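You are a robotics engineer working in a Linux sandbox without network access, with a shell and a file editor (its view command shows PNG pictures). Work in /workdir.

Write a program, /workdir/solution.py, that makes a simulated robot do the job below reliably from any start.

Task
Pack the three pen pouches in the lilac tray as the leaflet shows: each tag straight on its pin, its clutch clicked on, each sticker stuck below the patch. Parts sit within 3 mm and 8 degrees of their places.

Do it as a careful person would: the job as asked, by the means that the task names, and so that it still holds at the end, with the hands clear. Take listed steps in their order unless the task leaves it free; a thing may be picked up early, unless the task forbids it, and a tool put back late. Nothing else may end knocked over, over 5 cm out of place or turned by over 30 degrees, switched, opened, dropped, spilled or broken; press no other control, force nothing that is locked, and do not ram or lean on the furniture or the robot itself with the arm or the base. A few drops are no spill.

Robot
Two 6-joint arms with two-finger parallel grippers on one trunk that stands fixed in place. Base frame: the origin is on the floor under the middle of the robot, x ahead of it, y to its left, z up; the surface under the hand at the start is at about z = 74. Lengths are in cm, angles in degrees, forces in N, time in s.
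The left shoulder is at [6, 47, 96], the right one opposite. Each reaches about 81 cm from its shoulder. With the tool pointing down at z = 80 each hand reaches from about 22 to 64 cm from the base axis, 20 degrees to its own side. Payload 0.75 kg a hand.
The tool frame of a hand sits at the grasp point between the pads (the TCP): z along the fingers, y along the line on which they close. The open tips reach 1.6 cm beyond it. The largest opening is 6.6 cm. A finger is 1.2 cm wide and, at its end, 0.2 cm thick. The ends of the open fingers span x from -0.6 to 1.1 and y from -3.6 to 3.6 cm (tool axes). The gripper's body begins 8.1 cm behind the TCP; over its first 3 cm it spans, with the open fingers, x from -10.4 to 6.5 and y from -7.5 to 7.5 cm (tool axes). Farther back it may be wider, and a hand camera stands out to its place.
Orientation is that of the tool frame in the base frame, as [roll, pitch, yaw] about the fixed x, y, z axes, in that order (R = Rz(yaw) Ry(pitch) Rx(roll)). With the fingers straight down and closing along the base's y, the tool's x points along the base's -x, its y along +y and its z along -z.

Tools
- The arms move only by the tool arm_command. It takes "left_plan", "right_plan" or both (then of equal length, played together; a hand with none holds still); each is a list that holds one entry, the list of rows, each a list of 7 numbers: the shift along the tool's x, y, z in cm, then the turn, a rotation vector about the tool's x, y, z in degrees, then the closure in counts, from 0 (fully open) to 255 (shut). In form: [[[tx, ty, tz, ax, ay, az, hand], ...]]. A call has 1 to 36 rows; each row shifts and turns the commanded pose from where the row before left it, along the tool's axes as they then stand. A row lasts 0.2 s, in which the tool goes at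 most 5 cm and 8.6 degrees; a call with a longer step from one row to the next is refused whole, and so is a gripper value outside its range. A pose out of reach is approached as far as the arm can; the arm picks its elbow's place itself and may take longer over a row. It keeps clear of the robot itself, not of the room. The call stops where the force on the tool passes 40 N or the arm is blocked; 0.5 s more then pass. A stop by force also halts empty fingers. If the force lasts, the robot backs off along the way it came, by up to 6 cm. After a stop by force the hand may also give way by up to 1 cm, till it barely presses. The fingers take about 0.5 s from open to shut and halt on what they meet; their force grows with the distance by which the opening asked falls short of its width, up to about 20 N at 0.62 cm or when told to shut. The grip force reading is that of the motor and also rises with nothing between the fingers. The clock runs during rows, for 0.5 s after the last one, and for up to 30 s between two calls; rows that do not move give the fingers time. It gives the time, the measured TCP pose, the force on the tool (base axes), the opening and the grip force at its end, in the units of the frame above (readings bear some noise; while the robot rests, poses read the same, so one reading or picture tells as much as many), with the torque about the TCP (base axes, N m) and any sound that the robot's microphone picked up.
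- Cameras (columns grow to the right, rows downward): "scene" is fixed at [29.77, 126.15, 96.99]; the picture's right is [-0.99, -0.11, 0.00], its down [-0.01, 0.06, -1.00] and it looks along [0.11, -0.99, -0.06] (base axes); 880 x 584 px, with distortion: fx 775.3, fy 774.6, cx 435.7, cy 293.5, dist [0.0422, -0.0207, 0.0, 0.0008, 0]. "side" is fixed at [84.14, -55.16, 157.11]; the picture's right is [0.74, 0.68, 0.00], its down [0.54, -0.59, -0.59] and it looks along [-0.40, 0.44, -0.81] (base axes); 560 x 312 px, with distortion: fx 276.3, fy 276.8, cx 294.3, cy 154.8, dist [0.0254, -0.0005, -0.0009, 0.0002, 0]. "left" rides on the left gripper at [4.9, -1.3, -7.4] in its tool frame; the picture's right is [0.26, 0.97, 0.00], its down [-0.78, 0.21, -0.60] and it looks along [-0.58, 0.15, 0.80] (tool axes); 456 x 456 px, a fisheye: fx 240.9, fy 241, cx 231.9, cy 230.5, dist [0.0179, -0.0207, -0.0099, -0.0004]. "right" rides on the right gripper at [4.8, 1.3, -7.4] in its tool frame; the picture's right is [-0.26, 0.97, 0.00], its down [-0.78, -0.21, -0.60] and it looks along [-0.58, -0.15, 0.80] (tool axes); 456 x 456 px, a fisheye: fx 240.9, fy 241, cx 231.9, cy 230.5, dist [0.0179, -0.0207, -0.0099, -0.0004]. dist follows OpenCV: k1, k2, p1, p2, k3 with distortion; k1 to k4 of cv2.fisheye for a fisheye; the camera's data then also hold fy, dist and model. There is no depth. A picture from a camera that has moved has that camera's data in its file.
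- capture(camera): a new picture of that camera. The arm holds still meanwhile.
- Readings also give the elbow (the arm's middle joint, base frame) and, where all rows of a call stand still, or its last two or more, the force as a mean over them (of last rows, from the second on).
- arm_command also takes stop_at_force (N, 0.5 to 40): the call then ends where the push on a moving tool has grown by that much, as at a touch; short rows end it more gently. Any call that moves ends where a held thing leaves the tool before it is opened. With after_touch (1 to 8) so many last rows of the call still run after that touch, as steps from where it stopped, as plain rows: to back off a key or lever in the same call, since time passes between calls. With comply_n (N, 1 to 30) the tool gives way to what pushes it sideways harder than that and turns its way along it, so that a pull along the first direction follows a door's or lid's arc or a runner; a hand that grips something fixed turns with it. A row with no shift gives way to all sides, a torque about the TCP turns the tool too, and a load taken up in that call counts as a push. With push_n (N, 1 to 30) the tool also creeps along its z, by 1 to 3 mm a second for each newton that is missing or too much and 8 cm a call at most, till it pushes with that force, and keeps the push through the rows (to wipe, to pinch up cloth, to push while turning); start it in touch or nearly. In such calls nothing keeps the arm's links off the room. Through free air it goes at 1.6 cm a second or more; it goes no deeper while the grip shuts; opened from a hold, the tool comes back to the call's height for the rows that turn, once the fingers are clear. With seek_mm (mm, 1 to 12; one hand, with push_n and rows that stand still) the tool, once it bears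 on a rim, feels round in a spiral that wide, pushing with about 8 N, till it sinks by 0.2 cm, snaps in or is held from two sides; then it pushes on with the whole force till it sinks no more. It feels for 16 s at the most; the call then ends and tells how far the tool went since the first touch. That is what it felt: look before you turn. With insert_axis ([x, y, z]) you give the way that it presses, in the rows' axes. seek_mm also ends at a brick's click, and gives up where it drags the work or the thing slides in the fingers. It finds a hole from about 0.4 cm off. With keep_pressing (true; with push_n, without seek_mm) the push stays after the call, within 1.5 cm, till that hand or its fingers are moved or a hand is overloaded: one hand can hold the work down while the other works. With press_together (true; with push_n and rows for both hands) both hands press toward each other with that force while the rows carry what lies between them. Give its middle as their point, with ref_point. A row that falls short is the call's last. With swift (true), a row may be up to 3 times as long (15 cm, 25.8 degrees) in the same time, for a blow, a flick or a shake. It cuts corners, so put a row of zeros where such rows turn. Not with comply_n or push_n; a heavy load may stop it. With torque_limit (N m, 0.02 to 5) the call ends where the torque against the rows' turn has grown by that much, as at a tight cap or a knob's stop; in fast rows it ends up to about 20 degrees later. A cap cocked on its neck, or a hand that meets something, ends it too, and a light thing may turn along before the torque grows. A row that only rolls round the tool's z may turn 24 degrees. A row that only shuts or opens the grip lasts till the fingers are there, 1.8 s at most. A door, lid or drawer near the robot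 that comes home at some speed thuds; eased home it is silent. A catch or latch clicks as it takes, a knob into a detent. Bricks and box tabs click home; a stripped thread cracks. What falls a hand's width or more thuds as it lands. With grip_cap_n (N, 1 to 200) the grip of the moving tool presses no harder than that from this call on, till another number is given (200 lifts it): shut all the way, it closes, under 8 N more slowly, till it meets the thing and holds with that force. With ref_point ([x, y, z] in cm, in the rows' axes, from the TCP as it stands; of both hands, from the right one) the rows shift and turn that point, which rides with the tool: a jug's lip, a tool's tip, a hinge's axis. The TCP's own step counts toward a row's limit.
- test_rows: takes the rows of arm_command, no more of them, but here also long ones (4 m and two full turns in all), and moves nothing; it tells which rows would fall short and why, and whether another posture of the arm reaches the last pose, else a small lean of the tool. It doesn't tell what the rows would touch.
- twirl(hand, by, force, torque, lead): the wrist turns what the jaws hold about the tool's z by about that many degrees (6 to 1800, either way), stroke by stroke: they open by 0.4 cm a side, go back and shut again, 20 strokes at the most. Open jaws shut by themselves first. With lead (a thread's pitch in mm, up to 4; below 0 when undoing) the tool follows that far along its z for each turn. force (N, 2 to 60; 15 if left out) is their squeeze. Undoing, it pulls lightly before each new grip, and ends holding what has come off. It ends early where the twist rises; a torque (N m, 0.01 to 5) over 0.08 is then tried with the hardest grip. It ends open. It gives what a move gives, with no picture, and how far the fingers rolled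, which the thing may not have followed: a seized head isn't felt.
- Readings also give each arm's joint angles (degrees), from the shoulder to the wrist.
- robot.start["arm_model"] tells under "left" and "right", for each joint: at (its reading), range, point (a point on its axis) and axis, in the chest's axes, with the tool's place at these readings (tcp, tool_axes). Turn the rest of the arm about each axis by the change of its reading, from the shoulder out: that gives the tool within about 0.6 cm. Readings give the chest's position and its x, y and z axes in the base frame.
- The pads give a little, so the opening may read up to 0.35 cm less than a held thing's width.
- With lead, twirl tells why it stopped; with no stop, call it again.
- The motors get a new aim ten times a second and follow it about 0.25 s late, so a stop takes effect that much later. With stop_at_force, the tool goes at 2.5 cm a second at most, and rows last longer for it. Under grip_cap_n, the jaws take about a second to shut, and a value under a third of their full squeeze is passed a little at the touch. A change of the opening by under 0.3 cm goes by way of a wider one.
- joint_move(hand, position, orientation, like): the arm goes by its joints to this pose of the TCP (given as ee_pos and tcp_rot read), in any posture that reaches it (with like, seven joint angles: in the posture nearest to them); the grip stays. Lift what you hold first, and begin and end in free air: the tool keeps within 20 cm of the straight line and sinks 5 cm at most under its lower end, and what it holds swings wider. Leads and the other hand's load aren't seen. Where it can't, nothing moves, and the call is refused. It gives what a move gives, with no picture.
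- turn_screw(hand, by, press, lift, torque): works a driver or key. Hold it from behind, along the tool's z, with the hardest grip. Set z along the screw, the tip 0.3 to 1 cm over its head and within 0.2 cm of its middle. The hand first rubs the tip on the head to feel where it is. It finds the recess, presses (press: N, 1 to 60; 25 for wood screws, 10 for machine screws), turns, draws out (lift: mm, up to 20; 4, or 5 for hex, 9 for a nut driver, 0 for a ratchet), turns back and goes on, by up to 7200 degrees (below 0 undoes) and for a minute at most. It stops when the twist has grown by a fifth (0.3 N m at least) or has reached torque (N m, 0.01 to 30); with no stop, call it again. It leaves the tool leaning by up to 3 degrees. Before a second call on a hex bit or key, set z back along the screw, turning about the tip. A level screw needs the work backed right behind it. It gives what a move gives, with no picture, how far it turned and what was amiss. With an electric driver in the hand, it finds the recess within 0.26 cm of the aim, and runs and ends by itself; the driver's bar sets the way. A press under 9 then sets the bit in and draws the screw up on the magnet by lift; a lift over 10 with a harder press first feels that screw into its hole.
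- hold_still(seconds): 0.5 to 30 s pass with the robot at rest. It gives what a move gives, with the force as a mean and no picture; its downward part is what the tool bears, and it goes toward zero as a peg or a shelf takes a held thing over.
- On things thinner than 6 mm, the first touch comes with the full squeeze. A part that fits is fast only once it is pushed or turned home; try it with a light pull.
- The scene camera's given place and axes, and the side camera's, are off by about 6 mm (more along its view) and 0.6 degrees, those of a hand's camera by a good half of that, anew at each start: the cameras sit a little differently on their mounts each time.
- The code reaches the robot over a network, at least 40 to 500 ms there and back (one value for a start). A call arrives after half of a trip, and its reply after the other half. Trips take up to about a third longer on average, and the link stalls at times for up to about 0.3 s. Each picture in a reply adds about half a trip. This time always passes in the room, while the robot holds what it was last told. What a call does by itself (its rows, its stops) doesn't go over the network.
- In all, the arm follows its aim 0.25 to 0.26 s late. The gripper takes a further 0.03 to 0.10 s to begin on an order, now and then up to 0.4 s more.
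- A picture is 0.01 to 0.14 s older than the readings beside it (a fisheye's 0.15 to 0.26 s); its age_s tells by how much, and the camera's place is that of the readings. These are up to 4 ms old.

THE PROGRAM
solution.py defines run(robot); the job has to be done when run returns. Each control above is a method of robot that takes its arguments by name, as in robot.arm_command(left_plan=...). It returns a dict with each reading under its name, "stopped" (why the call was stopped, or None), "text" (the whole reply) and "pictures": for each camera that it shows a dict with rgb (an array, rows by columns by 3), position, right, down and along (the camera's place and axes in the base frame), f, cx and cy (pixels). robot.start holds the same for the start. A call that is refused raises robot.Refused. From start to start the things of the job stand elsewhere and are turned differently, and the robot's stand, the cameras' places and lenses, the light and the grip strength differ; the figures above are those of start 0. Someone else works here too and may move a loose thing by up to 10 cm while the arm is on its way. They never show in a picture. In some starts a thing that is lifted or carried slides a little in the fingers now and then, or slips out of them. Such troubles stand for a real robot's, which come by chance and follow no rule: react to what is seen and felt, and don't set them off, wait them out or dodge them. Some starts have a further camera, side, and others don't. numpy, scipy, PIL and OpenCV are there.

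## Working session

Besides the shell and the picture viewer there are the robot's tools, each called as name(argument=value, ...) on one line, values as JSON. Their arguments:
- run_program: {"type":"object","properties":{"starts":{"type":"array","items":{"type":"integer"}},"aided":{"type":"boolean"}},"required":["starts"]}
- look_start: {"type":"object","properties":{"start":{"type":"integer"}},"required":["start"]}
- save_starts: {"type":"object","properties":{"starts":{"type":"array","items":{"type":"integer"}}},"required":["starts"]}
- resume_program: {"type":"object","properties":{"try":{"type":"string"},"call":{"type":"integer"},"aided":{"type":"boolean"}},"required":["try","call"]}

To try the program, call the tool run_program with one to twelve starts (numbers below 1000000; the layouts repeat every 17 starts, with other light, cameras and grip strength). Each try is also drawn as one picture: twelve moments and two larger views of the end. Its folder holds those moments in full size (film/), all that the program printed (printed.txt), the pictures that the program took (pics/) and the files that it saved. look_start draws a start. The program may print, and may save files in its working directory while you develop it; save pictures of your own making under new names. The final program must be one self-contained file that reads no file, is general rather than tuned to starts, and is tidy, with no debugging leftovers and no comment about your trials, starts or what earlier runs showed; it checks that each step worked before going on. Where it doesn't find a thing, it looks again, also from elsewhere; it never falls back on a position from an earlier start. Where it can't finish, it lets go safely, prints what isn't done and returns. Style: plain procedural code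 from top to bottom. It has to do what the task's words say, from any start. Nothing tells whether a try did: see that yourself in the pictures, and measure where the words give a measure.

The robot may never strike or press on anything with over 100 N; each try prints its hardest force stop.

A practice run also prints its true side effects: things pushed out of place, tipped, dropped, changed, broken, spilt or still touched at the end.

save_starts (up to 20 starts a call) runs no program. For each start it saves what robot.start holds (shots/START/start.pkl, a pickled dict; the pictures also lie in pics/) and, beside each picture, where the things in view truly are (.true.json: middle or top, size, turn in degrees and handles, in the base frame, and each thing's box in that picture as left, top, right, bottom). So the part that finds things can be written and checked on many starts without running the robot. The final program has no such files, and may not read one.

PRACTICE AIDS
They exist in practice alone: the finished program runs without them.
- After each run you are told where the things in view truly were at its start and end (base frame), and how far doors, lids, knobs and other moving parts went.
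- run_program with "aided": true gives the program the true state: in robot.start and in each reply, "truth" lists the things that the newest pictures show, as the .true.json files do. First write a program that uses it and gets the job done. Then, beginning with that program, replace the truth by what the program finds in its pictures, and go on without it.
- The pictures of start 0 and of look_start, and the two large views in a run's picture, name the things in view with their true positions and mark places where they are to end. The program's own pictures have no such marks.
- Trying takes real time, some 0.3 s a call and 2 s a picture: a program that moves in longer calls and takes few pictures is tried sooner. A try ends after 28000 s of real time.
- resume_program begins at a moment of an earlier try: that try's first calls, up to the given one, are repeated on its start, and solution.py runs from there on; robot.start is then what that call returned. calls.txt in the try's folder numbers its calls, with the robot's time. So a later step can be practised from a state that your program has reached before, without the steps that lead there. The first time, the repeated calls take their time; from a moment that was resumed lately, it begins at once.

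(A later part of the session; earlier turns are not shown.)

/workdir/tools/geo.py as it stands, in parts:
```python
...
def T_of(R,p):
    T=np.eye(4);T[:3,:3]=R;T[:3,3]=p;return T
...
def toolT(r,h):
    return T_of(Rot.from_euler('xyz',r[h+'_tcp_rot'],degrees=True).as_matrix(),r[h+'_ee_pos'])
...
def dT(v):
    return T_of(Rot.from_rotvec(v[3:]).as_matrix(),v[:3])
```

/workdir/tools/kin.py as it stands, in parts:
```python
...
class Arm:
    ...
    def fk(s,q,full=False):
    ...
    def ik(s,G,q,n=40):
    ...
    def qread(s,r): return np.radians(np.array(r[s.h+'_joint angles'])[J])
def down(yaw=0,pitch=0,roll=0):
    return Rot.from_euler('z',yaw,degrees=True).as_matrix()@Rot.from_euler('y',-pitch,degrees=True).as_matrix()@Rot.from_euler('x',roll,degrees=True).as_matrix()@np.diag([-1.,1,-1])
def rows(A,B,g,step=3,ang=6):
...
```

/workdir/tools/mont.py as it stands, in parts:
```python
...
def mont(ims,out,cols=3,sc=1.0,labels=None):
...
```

```bash
cd /workdir; cat > tools/an3.py <<'E'
import sys;sys.path.insert(0,'/workdir/tools')
from geo import *; from kin import *
from scipy.optimize import least_squares
np.set_printoptions(precision=2,suppress=True,linewidth=200)
def grav(a,q):
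    T,Jm,A,P=a.fk(q,True)
    # lumped masses
    pts=[(P[1]+P[2])/2,(P[2]+P[4])/2,P[4]*0.55+T[:3,3]*0.45];ms=[0.8,0.8,0.9];first=[2,4,6]
    tau=np.zeros(6)
    for p,m,f in zip(pts,ms,first):
        for j in range(f): tau[j]+=np.cross(A[j],p-P[j])[2]*-m*9.81/100
    return tau
for run in ('004_start5','004_start7'):
  am,ca,cp,D=pickle.load(open(f'runs/{run}/an1.pkl','rb'))
  st={'arm_model':am,'chest axes':ca,'chest position':cp}
  for h in('right','left'):
    a=Arm(st,h);S=[];prev=a.q0
    Xn=np.mean([np.linalg.inv(d['Tt'])@d['C'] for d in D if d['h']==h and 'C' in d],0);u,_,vt=np.linalg.svd(Xn[:3,:3]);Xn[:3,:3]=u@vt
    for d in D:
        if d['h']!=h: continue
        if d['Tc'] is not None:
            Tt=d['C']@np.linalg.inv(Xn);q,_=a.ik(Tt,d['qr'])
            S.append((q,np.sign(q-prev),grav(a,q),d['Tc']@np.linalg.inv(Xn),d['qc']-q,Tt))
        prev=d['qr']
    print(run,h,len(S),Xn[:3,3],Xn[:3,:3].T.round(4).tolist())
    def res(v,use):
        v=v*use;out=[]
        for q,sg,tau,Tr,e,_ in S:
            T=dT(v[24:30]*[1,1,1,.01,.01,.01])@a.fk(q+np.radians(v[:6]+v[6:12]*tau+v[12:18]*sg))@dT(v[18:24]*[1,1,1,np.pi/180,np.pi/180,np.pi/180])
            out.append(np.r_[T[:3,3]-Tr[:3,3],Rot.from_matrix(T[:3,:3]@Tr[:3,:3].T).as_rotvec(degrees=True)*0.3])
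        return np.r_[np.ravel(out),v*0.01]
    for name,idx in(('tool',range(18,24)),('off+tool',[*range(6),*range(18,24)]),('+grav',[*range(12),*range(18,24)]),('+back',range(24)),('+base',range(30))):
        use=np.zeros(30);use[list(idx)]=1
        r=least_squares(res,np.zeros(30),args=(use,),loss='soft_l1',f_scale=0.1)
        e=r.fun[:-30].reshape(-1,6)/[1,1,1,.3,.3,.3]
        print('  ',name,e.std(0),'|',*(r.x*use).reshape(5,6))
E
time python3 tools/an3.py
```

```text
004_start5 right 27 [ 4.87  1.31 -7.35] [[-0.2565, 0.9665, 0.0002], [-0.7759, -0.2058, -0.5964], [-0.5764, -0.1531, 0.8027]]
   tool [0.38 0.21 0.45 1.07 1.85 0.74] | [ 0.  0. -0.  0.  0. -0.] [ 0.  0.  0. -0.  0. -0.] [-0.  0. -0. -0.  0.  0.] [-0.22  0.1   0.67 -1.96 -2.13  1.  ] [ 0.  0.  0.  0. -0.  0.]
   off+tool [0.15 0.2  0.4  0.6  0.45 0.18] | [-0.3  -1.26  2.06  2.48 -2.89  0.13] [-0. -0.  0.  0.  0. -0.] [-0. -0.  0.  0.  0. -0.] [ 0.03 -0.37  0.88 -0.15 -0.33  0.14] [-0.  0.  0.  0.  0.  0.]
   +grav [0.13 0.19 0.41 0.66 0.42 0.14] | [-0.3  -3.03  3.61  2.44 -2.67  0.14] [ 0.    0.16 -0.38  1.44 -0.04  0.12] [-0. -0. -0.  0. -0. -0.] [-0.   -0.37  1.14 -0.09 -0.34  0.14] [ 0. -0.  0.  0. -0. -0.]
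   +back [0.13 0.18 0.41 0.66 0.41 0.13] | [-0.27 -3.58  4.18  2.39 -2.57  0.17] [-0.    0.2  -0.51  1.07  0.49  0.15] [ 0.07 -0.06 -0.13 -0.13 -0.02 -0.05] [-0.01 -0.37  1.31 -0.15 -0.33  0.18] [-0. -0. -0.  0. -0.  0.]
   +base [0.11 0.15 0.4  0.53 0.4  0.08] | [-0.61 -0.11  0.18  2.63 -2.35 -0.16] [-0.    0.02 -0.1   0.03 -0.21  0.03] [ 0.01 -0.01 -0.04 -0.09 -0.08 -0.06] [-0.05 -0.37  0.81 -0.19 -0.03 -0.16] [-0.39 -0.4  -0.13 -0.2  -0.28 -0.56]
004_start5 left 30 [ 4.85 -1.34 -7.39] [[0.255, 0.9669, 0.0], [-0.7761, 0.2047, -0.5964], [-0.5767, 0.1521, 0.8027]]
   tool [0.35 0.22 0.17 0.98 0.81 0.43] | [-0. -0.  0.  0.  0. -0.] [ 0. -0.  0.  0.  0.  0.] [ 0.  0.  0. -0. -0.  0.] [ 0.34  0.67 -0.38 -0.44  1.46 -1.59] [ 0. -0.  0.  0. -0.  0.]
   off+tool [0.05 0.11 0.08 0.25 0.16 0.13] | [-0.68  0.78 -1.42  0.18  2.7   0.46] [-0. -0.  0. -0. -0. -0.] [-0. -0. -0. -0. -0. -0.] [ 0.28  0.12 -0.38  0.07 -0.   -0.46] [ 0. -0.  0. -0.  0.  0.]
   +grav [0.04 0.1  0.06 0.31 0.13 0.12] | [-0.67  1.44 -0.7   0.17  2.67  0.46] [-0.   -0.07 -0.21 -0.53  0.3   0.12] [-0.  0. -0. -0. -0.  0.] [ 0.29  0.14 -0.43  0.06  0.01 -0.46] [ 0. -0.  0. -0.  0. -0.]
   +back [0.04 0.1  0.06 0.3  0.14 0.11] | [-0.67  1.45 -1.08  0.18  2.7   0.47] [ 0.   -0.06 -0.12 -0.54  0.13  0.11] [-0.02  0.01  0.02 -0.04 -0.02 -0.1 ] [ 0.29  0.14 -0.44  0.06 -0.01 -0.47] [ 0.  0.  0. -0.  0.  0.]
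   +base [0.03 0.04 0.03 0.14 0.1  0.09] | [-0.08 -0.18 -0.19 -0.05  2.57  0.77] [-0.    0.01 -0.05  0.14  0.07 -0.03] [ 0.01  0.01  0.01 -0.03  0.02 -0.07] [ 0.35  0.13 -0.28 -0.08 -0.17 -0.77] [ 0.1  -0.27  0.08 -0.33  0.61 -0.03]
004_start7 right 28 [ 4.83  1.3  -7.35] [[-0.2568, 0.9665, 0.0003], [-0.7754, -0.2059, -0.5969], [-0.5769, -0.1535, 0.8023]]
   tool [0.16 0.2  0.31 2.45 1.19 1.13] | [-0. -0. -0. -0. -0. -0.] [ 0.  0.  0. -0. -0.  0.] [ 0. -0. -0. -0. -0. -0.] [-0.06  0.14  0.66  2.19 -2.49 -2.85] [ 0.  0. -0. -0. -0. -0.]
   off+tool [0.04 0.06 0.04 0.14 0.14 0.1 ] | [ 1.66  0.75 -0.8  -4.39  0.62 -0.33] [ 0. -0.  0. -0.  0.  0.] [-0.  0. -0. -0. -0.  0.] [-0.03  0.13  0.39 -0.28 -0.05 -0.33] [-0. -0.  0.  0. -0. -0.]
   +grav [0.04 0.06 0.03 0.15 0.15 0.1 ] | [ 1.66  1.22 -0.82 -4.39  0.58 -0.33] [ 0.   -0.05  0.   -0.18 -0.21 -0.04] [-0.  0.  0. -0.  0. -0.] [-0.03  0.12  0.35 -0.28 -0.06 -0.33] [ 0.  0. -0.  0.  0.  0.]
   +back [0.04 0.06 0.03 0.16 0.14 0.08] | [ 1.66  1.24 -1.   -4.39  0.57 -0.32] [ 0.   -0.05  0.05 -0.27 -0.31 -0.04] [-0.01  0.01  0.01 -0.04 -0.01 -0.05] [-0.04  0.12  0.34 -0.28 -0.06 -0.32] [-0.  0.  0. -0. -0. -0.]
   +base [0.03 0.04 0.03 0.14 0.1  0.08] | [ 1.17  0.01 -0.07 -4.32  0.5  -0.4 ] [-0.    0.01  0.01  0.11 -0.23 -0.02] [ 0.01 -0.   -0.01 -0.03  0.   -0.04] [-0.03  0.1   0.48 -0.35 -0.09 -0.4 ] [-0.16  0.04 -0.15 -0.23 -0.06  0.59]
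004_start7 left 29 [ 4.91 -1.27 -7.43] [[0.2551, 0.9669, -0.0001], [-0.7755, 0.2046, -0.5973], [-0.5776, 0.1524, 0.802]]
   tool [0.1  0.06 0.07 0.46 0.24 0.28] | [-0.  0.  0. -0. -0.  0.] [-0.  0. -0.  0.  0.  0.] [-0.  0.  0. -0.  0. -0.] [ 0.02  0.03  0.34 -1.14 -0.54  2.51] [ 0. -0. -0. -0.  0.  0.]
   off+tool [0.04 0.03 0.04 0.07 0.11 0.07] | [ 0.37  0.12  0.05 -1.09 -0.65 -0.88] [-0. -0.  0. -0.  0.  0.] [-0.  0. -0. -0. -0. -0.] [ 0.15  0.1   0.21 -0.5   0.11  0.88] [ 0.  0.  0. -0. -0.  0.]
   +grav [0.04 0.03 0.04 0.07 0.12 0.06] | [ 0.37  0.32 -0.27 -1.09 -0.67 -0.88] [ 0.   -0.02  0.08 -0.2   0.04  0.04] [0. 0. 0. 0. 0. 0.] [ 0.15  0.1   0.18 -0.5   0.11  0.88] [-0. -0. -0.  0.  0. -0.]
   +back [0.04 0.03 0.04 0.06 0.11 0.06] | [ 0.37  0.33 -0.3  -1.09 -0.66 -0.88] [ 0.   -0.02  0.08 -0.24 -0.02  0.09] [-0.01  0.    0.01 -0.02 -0.   -0.03] [ 0.15  0.11  0.17 -0.5   0.1   0.88] [ 0.  0.  0.  0. -0.  0.]
   +base [0.02 0.02 0.03 0.07 0.08 0.05] | [ 0.24 -0.47  0.3  -0.87 -0.65 -0.91] [ 0.    0.01  0.02 -0.38 -0.1   0.01] [-0.   -0.01 -0.   -0.01  0.02 -0.04] [ 0.16  0.12  0.11 -0.38  0.01  0.91] [ 0.06  0.66 -0.45  0.84 -0.08 -0.12]
real	0m30.146s
user	0m30.282s
sys	0m0.056s
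```

```bash
cd /workdir
cat > solution.py <<'E'
import sys;sys.path.insert(0,'/workdir/tools')
import numpy as np, pickle
from geo import *; from kin import *
def run(robot):
    r=robot.start; log=[]
    cmd={h:toolT(r,h) for h in('left','right')}
    def path(h,Gs,tag,**k):
        R=[];A=cmd[h]
        for G in Gs: R+=rows(A,G,0);A=G
        for i in range(0,len(R),36): r=robot.arm_command(**{h+'_plan':[R[i:i+36]]},**k)
        cmd[h]=G
        r.pop('truth',0)
        log.append((tag,G,r)); return r
    h='right'
    G0=T_of(down(0,20),[50,-12,84])
    def sh(v): 
        G=G0.copy();G[:3,3]+=v;return G
    path(h,[G0],'go')
    for i in range(3): path(h,[G0],'rest')
    for ax in range(3):
        e=np.eye(3)[ax]
        for s in [*range(1,9),*range(7,-9,-1),*range(-7,1)]:
            path(h,[sh(e*s*0.15)],f'ax{ax}')
    a=Arm(robot.start,h);q0,_=a.ik(G0,a.q0)
    rng=np.random.default_rng(0)
    for k in range(6):
        path(h,[sh(rng.normal(size=3)*2)],'away');path(h,[G0],'back')
        path(h,[a.fk(q0+np.radians([.5,1.0,1.0,.6,.7,.7])*(-1)**i*s) for i,s in enumerate(np.linspace(1.5,0,16))],'dither')
    pickle.dump((robot.start,log),open('log.pkl','wb'))
E
cat > tools/an4.py <<'E'
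import sys;sys.path.insert(0,'/workdir/tools')
from geo import *; from kin import *
np.set_printoptions(precision=2,suppress=True,linewidth=200)
st,log=pickle.load(open(sys.argv[1]+'/log.pkl','rb'));h='right';a=Arm(st,h);G0=log[0][1];q0,_=a.ik(G0,a.q0)
for i,(tag,G,r) in enumerate(log):
    if tag in('ax0','ax1','ax2') and i%2: continue
    T=toolT(r,h);q,_=a.ik(T,a.qread(r));qc,_=a.ik(G,q)
    print(tag,G[:3,3]-G0[:3,3],T[:3,3]-G0[:3,3],'q',np.degrees(q-q0),'e',np.degrees(qc-q),r[h+'_wrist_force'])
E
```

```text
(no output)
```

run_program(starts=[7])

```text
start 7: the program ran to its end; ended at 145 s after 118 calls; force stops 0; side effects: none; picture: runs/005_start7/film.png
truly, at the start (base frame, cm): black pen pouch middle [42.1, 19.0, 77.0], turned -88.0 degrees; small hang tag middle [35.9, -26.5, 76.2], turned -87.0 degrees; domed sticker middle [35.9, -41.1, 76.3], turned -90.0 degrees; blue pen pouch middle [42.5, 10.5, 77.0], turned -91.0 degrees; small hang tag middle [42.5, -26.5, 76.2], turned -94.0 degrees; domed sticker middle [42.5, -41.1, 76.3], turned -90.0 degrees; red pen pouch middle [46.1, 40.5, 76.1], turned -88.0 degrees; small hang tag middle [49.1, -26.5, 76.2], turned -88.0 degrees; domed sticker middle [49.1, -41.1, 76.3], turned -90.0 degrees; pin clutch middle [63.4, -45.3, 74.6], turned -66.0 degrees; pin clutch middle [57.6, -29.7, 74.6], turned -91.0 degrees; pin clutch middle [29.7, -27.2, 74.6], turned -85.0 degrees; lilac packing tray middle [43.3, -7.5, 75.7], turned -90.0 degrees; green work board middle [42.5, -7.5, 75.0], turned -90.0 degrees
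truly, at the end (base frame, cm): black pen pouch middle [42.1, 19.0, 77.0], turned -88.0 degrees; small hang tag middle [35.9, -26.5, 76.2], turned -87.0 degrees; domed sticker middle [35.9, -41.1, 76.3], turned -90.0 degrees; blue pen pouch middle [42.5, 10.5, 77.0], turned -91.0 degrees; small hang tag middle [42.5, -26.5, 76.2], turned -94.0 degrees; domed sticker middle [42.5, -41.1, 76.3], turned -90.0 degrees; red pen pouch middle [46.1, 40.5, 76.1], turned -88.0 degrees; small hang tag middle [49.1, -26.5, 76.2], turned -88.0 degrees; domed sticker middle [49.1, -41.1, 76.3], turned -90.0 degrees; pin clutch middle [63.4, -45.3, 74.6], turned -66.0 degrees; pin clutch middle [57.6, -29.7, 74.6], turned -91.0 degrees; lilac packing tray middle [43.3, -7.5, 75.7], turned -90.0 degrees; green work board middle [42.5, -7.5, 75.0], turned -90.0 degrees; tagging leaflet middle [78.9, -13.2, 87.3], turned -83.0 degrees; stand foot middle [49.0, -7.5, 54.2], turned -90.0 degrees; blue work board middle [53.0, -7.5, 53.1], turned -90.0 degrees
```

```bash
cd /workdir; python3 tools/an4.py runs/005_start7
```

```text
go [0. 0. 0.] [-0.32  0.03  0.09] q [ 0.03 -0.18 -0.08  0.97  0.78 -0.71] e [-0.03  0.18  0.08 -0.97 -0.78  0.71] [-9.0, -8.4, 2.1]
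rest [0. 0. 0.] [-0.21  0.11  0.12] q [ 0.03 -0.15 -0.13  0.83  0.46 -0.64] e [-0.03  0.15  0.13 -0.83 -0.46  0.64] [-7.4, -5.4, 2.3]
rest [0. 0. 0.] [-0.2   0.12  0.12] q [ 0.01 -0.16 -0.09  0.92  0.35 -0.71] e [-0.01  0.16  0.09 -0.92 -0.35  0.71] [-5.8, -5.5, 1.8]
rest [0. 0. 0.] [-0.19  0.12  0.12] q [-0.   -0.15 -0.12  0.92  0.36 -0.72] e [ 0.    0.15  0.12 -0.92 -0.36  0.72] [-6.4, -5.8, 1.7]
ax0 [0.15 0.   0.  ] [-0.16  0.13  0.13] q [ 0.02 -0.12 -0.16  0.79  0.35 -0.54] e [-0.13  0.33 -0.23 -0.72 -0.21  0.34] [-9.0, -8.4, 2.0]
ax0 [0.45 0.   0.  ] [-0.03  0.23  0.17] q [ 0.03  0.13 -0.7   0.73  0.59 -0.45] e [-0.38  0.5  -0.48 -0.51 -0.16 -0.14] [-10.2, -8.9, 1.1]
ax0 [0.75 0.   0.  ] [0.27 0.23 0.14] q [-0.2   0.57 -1.45  0.88  0.8  -0.65] e [-0.37  0.49 -0.53 -0.52 -0.07 -0.32] [-10.0, -9.4, 1.2]
ax0 [1.05 0.   0.  ] [0.66 0.23 0.15] q [-0.5   1.2  -2.69  1.11  1.44 -1.19] e [-0.3   0.29 -0.11 -0.6  -0.41 -0.17] [-9.2, -8.8, 1.2]
ax0 [1.05 0.   0.  ] [0.91 0.2  0.19] q [-0.73  1.44 -3.23  1.31  1.59 -1.61] e [-0.06  0.05  0.43 -0.8  -0.55  0.25] [-5.8, -5.2, 2.3]
ax0 [0.75 0.   0.  ] [ 0.82  0.15 -0.01] q [-0.72  1.4  -2.73  1.24  1.13 -1.54] e [ 0.15 -0.34  0.74 -0.88 -0.4   0.57] [6.3, 4.9, 1.7]
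ax0 [0.45 0.   0.  ] [ 0.62 -0.06 -0.42] q [-0.71  1.46 -2.07  1.09  0.91 -1.09] e [ 0.37 -0.83  0.89 -0.87 -0.48  0.51] [7.2, 6.2, -0.2]
ax0 [0.15 0.   0.  ] [ 0.21 -0.07 -0.8 ] q [-0.41  1.43 -1.28  0.93  0.66 -0.64] e [ 0.29 -1.22  0.89 -0.86 -0.52  0.45] [10.6, 8.9, -3.0]
ax0 [-0.15  0.    0.  ] [-0.18 -0.27 -1.05] q [-0.26  1.03 -0.04  0.73  0.2  -0.38] e [ 0.37 -1.24  0.43 -0.8  -0.35  0.57] [12.0, 10.2, -3.4]
ax0 [-0.45  0.    0.  ] [-0.43 -0.19 -1.09] q [-0.    0.83  0.43  0.61  0.01  0.  ] e [ 0.35 -1.45  0.73 -0.83 -0.43  0.59] [12.0, 9.6, -3.8]
ax0 [-0.75  0.    0.  ] [-0.79 -0.23 -1.12] q [ 0.28  0.3   1.52  0.29 -0.48  0.69] e [ 0.3  -1.32  0.39 -0.65 -0.21  0.3 ] [11.0, 9.7, -2.9]
ax0 [-1.05  0.    0.  ] [-1.12 -0.18 -1.05] q [ 0.55 -0.19  2.29  0.23 -0.76  1.04] e [ 0.27 -1.23  0.37 -0.74 -0.19  0.34] [11.0, 8.7, -4.1]
ax0 [-1.05  0.    0.  ] [-1.23 -0.11 -1.02] q [ 0.71 -0.32  2.49  0.1  -0.88  1.2 ] e [ 0.11 -1.1   0.16 -0.61 -0.08  0.18] [6.7, 5.5, -4.7]
ax0 [-0.75  0.    0.  ] [-1.19 -0.1  -0.91] q [ 0.69 -0.34  2.3   0.13 -0.65  1.21] e [-0.11 -0.68 -0.39 -0.49 -0.04 -0.23] [-2.1, -3.4, -2.7]
ax0 [-0.45  0.    0.  ] [-1.    0.11 -0.49] q [ 0.7  -0.37  1.51  0.29 -0.17  0.84] e [-0.35 -0.25 -0.35 -0.51 -0.25 -0.25] [-5.5, -3.5, -1.9]
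ax0 [-0.15  0.    0.  ] [-0.61  0.27 -0.08] q [ 0.53 -0.3   0.61  0.4   0.04  0.51] e [-0.41  0.1  -0.22 -0.47 -0.18 -0.32] [-10.1, -7.5, 1.2]
ax1 [0.   0.15 0.  ] [-0.3   0.36  0.12] q [ 0.34 -0.04 -0.27  0.61  0.39  0.15] e [-0.22  0.24 -0.1  -0.61 -0.2  -0.08] [-10.6, -8.6, 0.6]
ax1 [0.   0.45 0.  ] [-0.19  0.41  0.06] q [ 0.32  0.27 -0.74  0.57  0.61  0.13] e [ 0.04  0.32 -0.38 -0.55 -0.02  0.08] [-9.3, -9.6, 0.4]
ax1 [0.   0.75 0.  ] [-0.01  0.57  0.04] q [ 0.35  0.82 -1.71  0.56  1.14  0.16] e [ 0.26  0.18 -0.15 -0.52 -0.15  0.18] [-8.8, -9.2, 2.0]
ax1 [0.   1.05 0.  ] [0.01 0.83 0.05] q [ 0.56  1.22 -2.49  0.53  1.61  0.19] e [ 0.28  0.18 -0.14 -0.48 -0.21  0.28] [-9.2, -10.1, 0.4]
ax1 [0.   1.05 0.  ] [-0.04  0.93  0.08] q [ 0.65  1.28 -2.69  0.67  1.8   0.07] e [ 0.2   0.12  0.06 -0.61 -0.4   0.4 ] [-8.4, -9.7, 1.8]
ax1 [0.   0.75 0.  ] [-0.02  0.99  0.07] q [ 0.68  1.32 -2.71  0.63  1.65  0.12] e [-0.07 -0.32  0.85 -0.59 -0.66  0.22] [0.4, 0.5, 2.4]
ax1 [0.   0.45 0.  ] [-0.23  0.82 -0.39] q [ 0.69  1.32 -1.81  0.53  1.02  0.21] e [-0.32 -0.73  0.7  -0.51 -0.42 -0.  ] [7.0, 7.0, -0.2]
ax1 [0.   0.15 0.  ] [-0.36  0.53 -0.81] q [ 0.53  1.3  -0.97  0.56  0.5   0.13] e [-0.4  -1.11  0.6  -0.56 -0.3  -0.06] [9.0, 9.0, -2.2]
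ax1 [ 0.   -0.15  0.  ] [-0.34  0.08 -1.15] q [ 0.16  1.22 -0.15  0.51  0.    0.08] e [-0.28 -1.42  0.51 -0.52 -0.2  -0.16] [10.4, 10.1, -2.7]
ax1 [ 0.   -0.45  0.  ] [-0.32 -0.16 -1.11] q [-0.04  0.92  0.34  0.49 -0.2   0.04] e [-0.33 -1.5   0.74 -0.51 -0.38 -0.26] [10.8, 10.4, -4.1]
ax1 [ 0.   -0.75  0.  ] [-0.23 -0.45 -1.09] q [-0.35  0.65  0.8   0.52 -0.47 -0.22] e [-0.27 -1.62  0.99 -0.55 -0.5  -0.14] [10.5, 10.9, -4.0]
ax1 [ 0.   -1.05  0.  ] [-0.29 -0.74 -1.13] q [-0.57  0.2   1.75  0.54 -1.07 -0.34] e [-0.3  -1.54  0.75 -0.59 -0.27 -0.18] [9.8, 11.4, -3.9]
ax1 [ 0.   -1.05  0.  ] [-0.32 -0.91 -0.97] q [-0.69 -0.2   2.16  0.57 -1.12 -0.47] e [-0.18 -1.14  0.34 -0.61 -0.22 -0.06] [5.3, 4.5, -2.7]
ax1 [ 0.   -0.75  0.  ] [-0.31 -0.92 -0.89] q [-0.67 -0.21  2.02  0.5  -0.86 -0.34] e [ 0.05 -0.75 -0.22 -0.53 -0.11 -0.03] [-3.6, -2.9, -3.3]
ax1 [ 0.   -0.45  0.  ] [-0.19 -0.78 -0.64] q [-0.64 -0.25  1.59  0.53 -0.67 -0.34] e [ 0.27 -0.34 -0.5  -0.55  0.08  0.12] [-3.2, -3.5, -0.6]
ax1 [ 0.   -0.15  0.  ] [-0.14 -0.47 -0.24] q [-0.38 -0.3   0.93  0.43 -0.2  -0.29] e [ 0.26  0.11 -0.56 -0.44  0.    0.22] [-6.7, -8.2, 0.3]
ax2 [0.   0.   0.15] [-0.17 -0.2  -0.05] q [-0.14 -0.16  0.27  0.48  0.37 -0.22] e [ 0.14  0.03 -0.34 -0.44 -0.17  0.14] [-7.2, -7.7, 0.0]
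ax2 [0.   0.   0.45] [-0.14 -0.2   0.12] q [-0.12 -0.21 -0.01  0.45  0.78 -0.16] e [ 0.12 -0.18 -0.21 -0.31 -0.2  -0.07] [-5.8, -5.7, -0.5]
ax2 [0.   0.   0.75] [-0.13 -0.2   0.23] q [-0.13 -0.21 -0.26  0.53  1.16 -0.27] e [ 0.13 -0.43 -0.11 -0.3  -0.19 -0.11] [-6.4, -6.2, -1.6]
ax2 [0.   0.   1.05] [-0.16 -0.2   0.37] q [-0.11 -0.22 -0.58  0.66  1.74 -0.22] e [ 0.11 -0.67  0.05 -0.34 -0.38 -0.31] [-4.2, -4.8, -1.8]
ax2 [0.   0.   1.05] [-0.13 -0.15  0.48] q [-0.09 -0.21 -0.84  0.71  1.98 -0.29] e [ 0.09 -0.69  0.3  -0.39 -0.61 -0.24] [-2.6, -1.0, -1.8]
ax2 [0.   0.   0.75] [-0.08 -0.02  0.42] q [-0.07 -0.22 -0.61  0.7   1.25 -0.3 ] e [ 0.07 -0.42  0.24 -0.47 -0.28 -0.07] [6.8, 6.3, 0.0]
ax2 [0.   0.   0.45] [-0.07 -0.01  0.3 ] q [-0.11 -0.24 -0.31  0.73  0.72 -0.39] e [ 0.11 -0.15  0.09 -0.59 -0.14  0.16] [6.3, 5.2, 0.1]
ax2 [0.   0.   0.15] [-0.04  0.01  0.26] q [-0.1  -0.27 -0.12  0.6   0.34 -0.36] e [ 0.1   0.14  0.05 -0.55 -0.15  0.29] [0.7, 1.8, 3.0]
ax2 [ 0.    0.   -0.15] [-0.02  0.08  0.26] q [-0.06 -0.23 -0.17  0.57  0.22 -0.31] e [ 0.06  0.36  0.24 -0.61 -0.41  0.39] [-1.2, -1.6, 2.7]
ax2 [ 0.    0.   -0.45] [0.06 0.14 0.16] q [-0.08 -0.11 -0.12  0.49 -0.22 -0.25] e [ 0.08  0.51  0.33 -0.63 -0.35  0.48] [1.3, 0.7, 4.0]
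ax2 [ 0.    0.   -0.75] [ 0.06  0.14 -0.24] q [-0.04  0.29 -0.05  0.26 -0.56  0.13] e [ 0.04  0.37  0.38 -0.5  -0.39  0.25] [-1.0, -1.7, 4.0]
ax2 [ 0.    0.   -1.05] [ 0.07  0.19 -0.54] q [-0.02  0.62 -0.03  0.2  -0.91  0.18] e [ 0.02  0.31  0.49 -0.54 -0.41  0.36] [-0.8, -2.9, 3.4]
ax2 [ 0.    0.   -1.05] [ 0.09  0.16 -0.62] q [-0.05  0.62  0.17  0.11 -1.22  0.34] e [ 0.05  0.32  0.29 -0.45 -0.1   0.19] [-0.2, -1.0, 2.7]
ax2 [ 0.    0.   -0.75] [-0.02  0.07 -0.7 ] q [-0.01  0.71  0.1   0.09 -0.73  0.41] e [ 0.01 -0.04  0.24 -0.33 -0.23 -0.03] [-3.4, -3.8, 1.6]
ax2 [ 0.    0.   -0.45] [-0.12 -0.04 -0.74] q [-0.01  0.7   0.12  0.16 -0.32  0.36] e [ 0.01 -0.31  0.09 -0.3  -0.25 -0.13] [-2.0, -2.3, -1.7]
ax2 [ 0.    0.   -0.15] [-0.2  -0.1  -0.71] q [-0.01  0.7  -0.01  0.32  0.17  0.33] e [ 0.01 -0.57  0.08 -0.36 -0.37 -0.26] [-6.0, -5.0, -1.1]
away [ 0.25 -0.26  1.28] [-0.3  -0.31 -0.17] q [-0.16  0.25 -0.46  0.92  1.74 -0.96] e [-0.25 -1.32 -0.22 -0.42 -0.18 -0.13] [0.8, 1.8, -6.4]
back [0. 0. 0.] [ 0.1  -0.03  0.  ] q [-0.24  0.26 -0.62  0.67  0.56 -0.52] e [ 0.24 -0.26  0.62 -0.67 -0.56  0.52] [3.8, 2.9, 0.9]
dither [-0. -0. -0.] [-0.2   0.25 -0.23] q [ 0.23  0.43 -0.44  0.44  0.38 -0.06] e [-0.23 -0.43  0.44 -0.44 -0.38  0.06] [0.1, 0.3, -0.2]
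away [ 0.21 -1.07  0.72] [ 0.08 -0.93 -0.26] q [-0.93 -0.2   0.65  0.76  0.47 -1.25] e [-0.12 -1.51  1.01 -0.47 -0.71  0.07] [10.3, 10.8, -3.6]
back [0. 0. 0.] [-0.17 -0.42 -0.15] q [-0.33 -0.23  0.55  0.58  0.33 -0.59] e [ 0.33  0.23 -0.55 -0.58 -0.33  0.59] [-6.6, -7.1, 1.9]
dither [-0. -0. -0.] [-0.12  0.1  -0.27] q [ 0.1   0.45 -0.4   0.34  0.42 -0.2 ] e [-0.1  -0.45  0.4  -0.34 -0.42  0.2 ] [4.1, 2.8, -0.4]
away [ 2.61  1.89 -1.41] [ 2.02  2.04 -1.17] q [  0.04   6.96 -10.86   1.1    3.94  -1.52] e [-0.47  0.8  -0.99 -0.12 -0.13 -0.41] [-12.1, -8.8, 1.6]
back [0. 0. 0.] [-0.17 -0.05 -1.12] q [ 0.04  1.36 -0.45  0.24  0.3  -0.19] e [-0.04 -1.36  0.45 -0.24 -0.3   0.19] [10.7, 10.1, -3.7]
dither [-0. -0. -0.] [-0.23 -0.15 -0.65] q [-0.05  0.65 -0.1   0.48  0.49 -0.12] e [ 0.05 -0.65  0.1  -0.48 -0.49  0.12] [0.1, -0.1, -1.2]
away [-2.53 -1.25  0.08] [-2.55 -1.15 -0.69] q [ 0.92 -3.52  7.74 -0.47 -2.61  1.77] e [ 0.06 -1.42  1.24 -0.82 -0.97  0.94] [9.3, 9.4, -3.4]
back [0. 0. 0.] [-0.65  0.22  0.21] q [ 0.53 -0.66  0.67  0.44  0.36  0.23] e [-0.53  0.66 -0.67 -0.44 -0.36 -0.23] [-8.3, -8.3, 1.0]
dither [-0. -0. -0.] [-0.19 -0.09 -0.5 ] q [-0.03  0.49 -0.07  0.45  0.34 -0.4 ] e [ 0.03 -0.49  0.07 -0.45 -0.34  0.4 ] [5.0, 2.4, -0.5]
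away [-4.65 -0.44 -2.49] [-4.66 -0.65 -3.24] q [ 3.22 -2.79 12.13 -2.88 -6.78  6.99] e [ 0.24 -1.08  0.61 -0.59 -0.62  0.72] [9.2, 9.1, -5.2]
back [0. 0. 0.] [-0.5   0.06  0.  ] q [ 0.4  -0.51  0.9  -0.05 -0.09  0.69] e [-0.4   0.51 -0.9   0.05  0.09 -0.69] [-9.6, -7.6, 0.9]
dither [-0. -0. -0.] [-0.16  0.22 -0.05] q [ 0.14  0.08 -0.12  0.51  0.02 -0.19] e [-0.14 -0.08  0.12 -0.51 -0.02  0.19] [0.3, 0.3, 0.8]
away [-1.46 -1.09 -0.63] [-1.46 -1.03 -1.65] q [ 0.12 -1.18  5.47 -0.27 -3.08  0.99] e [ 0.12 -1.56  0.99 -0.74 -0.4   0.76] [10.6, 9.3, -2.9]
back [0. 0. 0.] [-0.19  0.13  0.05] q [ 0.11 -0.14  0.08  0.47  0.09 -0.01] e [-0.11  0.14 -0.08 -0.47 -0.09  0.01] [-9.6, -8.4, 0.7]
dither [-0. -0. -0.] [-0.06  0.11 -0.06] q [ 0.08  0.4  -0.74  0.38  0.84 -0.15] e [-0.08 -0.4   0.74 -0.38 -0.84  0.15] [0.3, -0.4, -0.6]
```

```bash
cd /workdir
cat > solution.py <<'E'
import sys;sys.path.insert(0,'/workdir/tools')
import numpy as np, pickle
from geo import *; from kin import *
def run(robot):
    r=robot.start; log=[]
    cmd={h:toolT(r,h) for h in('left','right')}
    def path(h,Gs,tag,still=2,**k):
        R=[];A=cmd[h]
        for G in Gs: R+=rows(A,G,0);A=G
        R+=[[0]*7]*still
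        for i in range(0,len(R),36): r=robot.arm_command(**{h+'_plan':[R[i:i+36]]},**k)
        cmd[h]=G
        r.pop('truth',0)
        log.append((tag,G,r)); return r
    h='right'
    G0=T_of(down(0,20),[50,-12,84])
    path(h,[G0],'go')
    a=Arm(robot.start,h);q0,_=a.ik(G0,a.q0)
    for j,(stp,n) in enumerate([(0.1,10),(0.15,14),(0.15,12),(0.15,10),(0.15,8)]):
        for s in [*range(1,n+1),*range(n-1,-n-1,-1),*range(-n+1,1)]:
            path(h,[a.fk(q0+np.radians(np.eye(6)[j]*s*stp))],(j,s*stp))
    pickle.dump((robot.start,log),open('log.pkl','wb'))
E
cat > tools/plot.py <<'E'
import cv2,numpy as np
def plot(series,W=480,H=360,title=''):
    im=np.full((H,W,3),255,np.uint8);A=np.vstack([np.asarray(s,float) for s in series]);lo=A.min(0);hi=A.max(0);sp=np.maximum(hi-lo,1e-9)
    f=lambda p:(int(30+(p[0]-lo[0])/sp[0]*(W-40)),int(H-25-(p[1]-lo[1])/sp[1]*(H-50)))
    cols=[(200,0,0),(0,0,220),(0,150,0),(0,140,200),(160,0,160),(0,0,0)]
    for k,s in enumerate(series):
        for p,q in zip(s[:-1],s[1:]): cv2.line(im,f(p),f(q),cols[k%6],1,cv2.LINE_AA)
        for p in s: cv2.circle(im,f(p),2,cols[k%6],-1)
    cv2.putText(im,f'{title} x {lo[0]:.2f}..{hi[0]:.2f} y {lo[1]:.2f}..{hi[1]:.2f}',(30,H-6),0,0.45,(0,0,0),1)
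    return im
E
cat > tools/an5.py <<'E'
import sys;sys.path.insert(0,'/workdir/tools')
from geo import *; from kin import *; from plot import *; from mont import *
np.set_printoptions(precision=2,suppress=True,linewidth=200)
st,log=pickle.load(open(sys.argv[1]+'/log.pkl','rb'));h='right';a=Arm(st,h);G0=log[0][1];q0,_=a.ik(G0,a.q0)
def qest(r):
    q=a.qread(r);G=toolT(r,h);T,Jm,_,_=a.fk(q,True)
    e=np.r_[G[:3,3]-T[:3,3],Rot.from_matrix(G[:3,:3]@T[:3,:3].T).as_rotvec()];W=np.r_[[1/0.015]*3,[1/0.0006]*3]
    Jw=Jm*W[:,None];return q+np.linalg.solve(Jw.T@Jw+np.eye(6)/0.0005**2,Jw.T@(e*W))
ims=[]
for j in range(5):
    S=[(t[1],np.degrees(qest(r)-q0)) for t,G,r in log if t[0]==j]
    ims.append(plot([[(s,q[k]) for s,q in S] for k in [j]],title=f'j{j}'))
    print(j,np.array([q for s,q in S]).std(0))
mont(ims,'v/a.png',3)
E
```

```text
(no output)
```

run_program(starts=[7], aided=true)

```text
start 7: the program ran to its end; ended at 302 s after 217 calls; force stops 0; side effects: none; picture: runs/006_start7/film.png
truly, at the start (base frame, cm): black pen pouch middle [42.1, 19.0, 77.0], turned -88.0 degrees; small hang tag middle [35.9, -26.5, 76.2], turned -87.0 degrees; domed sticker middle [35.9, -41.1, 76.3], turned -90.0 degrees; blue pen pouch middle [42.5, 10.5, 77.0], turned -91.0 degrees; small hang tag middle [42.5, -26.5, 76.2], turned -94.0 degrees; domed sticker middle [42.5, -41.1, 76.3], turned -90.0 degrees; red pen pouch middle [46.1, 40.5, 76.1], turned -88.0 degrees; small hang tag middle [49.1, -26.5, 76.2], turned -88.0 degrees; domed sticker middle [49.1, -41.1, 76.3], turned -90.0 degrees; pin clutch middle [63.4, -45.3, 74.6], turned -66.0 degrees; pin clutch middle [57.6, -29.7, 74.6], turned -91.0 degrees; pin clutch middle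 [29.7, -27.2, 74.6], turned -85.0 degrees; lilac packing tray middle [43.3, -7.5, 75.7], turned -90.0 degrees; green work board middle [42.5, -7.5, 75.0], turned -90.0 degrees
truly, at the end (base frame, cm): black pen pouch middle [42.1, 19.0, 77.0], turned -88.0 degrees; small hang tag middle [35.9, -26.5, 76.2], turned -87.0 degrees; domed sticker middle [35.9, -41.1, 76.3], turned -90.0 degrees; blue pen pouch middle [42.5, 10.5, 77.0], turned -91.0 degrees; small hang tag middle [42.5, -26.5, 76.2], turned -94.0 degrees; domed sticker middle [42.5, -41.1, 76.3], turned -90.0 degrees; red pen pouch middle [46.1, 40.5, 76.1], turned -88.0 degrees; small hang tag middle [49.1, -26.5, 76.2], turned -88.0 degrees; domed sticker middle [49.1, -41.1, 76.3], turned -90.0 degrees; pin clutch middle [63.4, -45.3, 74.6], turned -66.0 degrees; pin clutch middle [57.6, -29.7, 74.6], turned -91.0 degrees; lilac packing tray middle [43.3, -7.5, 75.7], turned -90.0 degrees; green work board middle [42.5, -7.5, 75.0], turned -90.0 degrees; tagging leaflet middle [78.9, -13.2, 87.3], turned -83.0 degrees; stand foot middle [49.0, -7.5, 54.2], turned -90.0 degrees; blue work board middle [53.0, -7.5, 53.1], turned -90.0 degrees
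```

```bash
cd /workdir; python3 tools/an5.py runs/006_start7
```

```text
0 [0.5  0.11 0.17 0.1  0.23 0.14]
1 [0.06 1.18 0.31 0.1  0.25 0.11]
2 [0.02 0.17 1.15 0.07 0.26 0.04]
3 [0.02 0.03 0.07 0.78 0.17 0.07]
4 [0.01 0.03 0.07 0.2  0.7  0.07]
```

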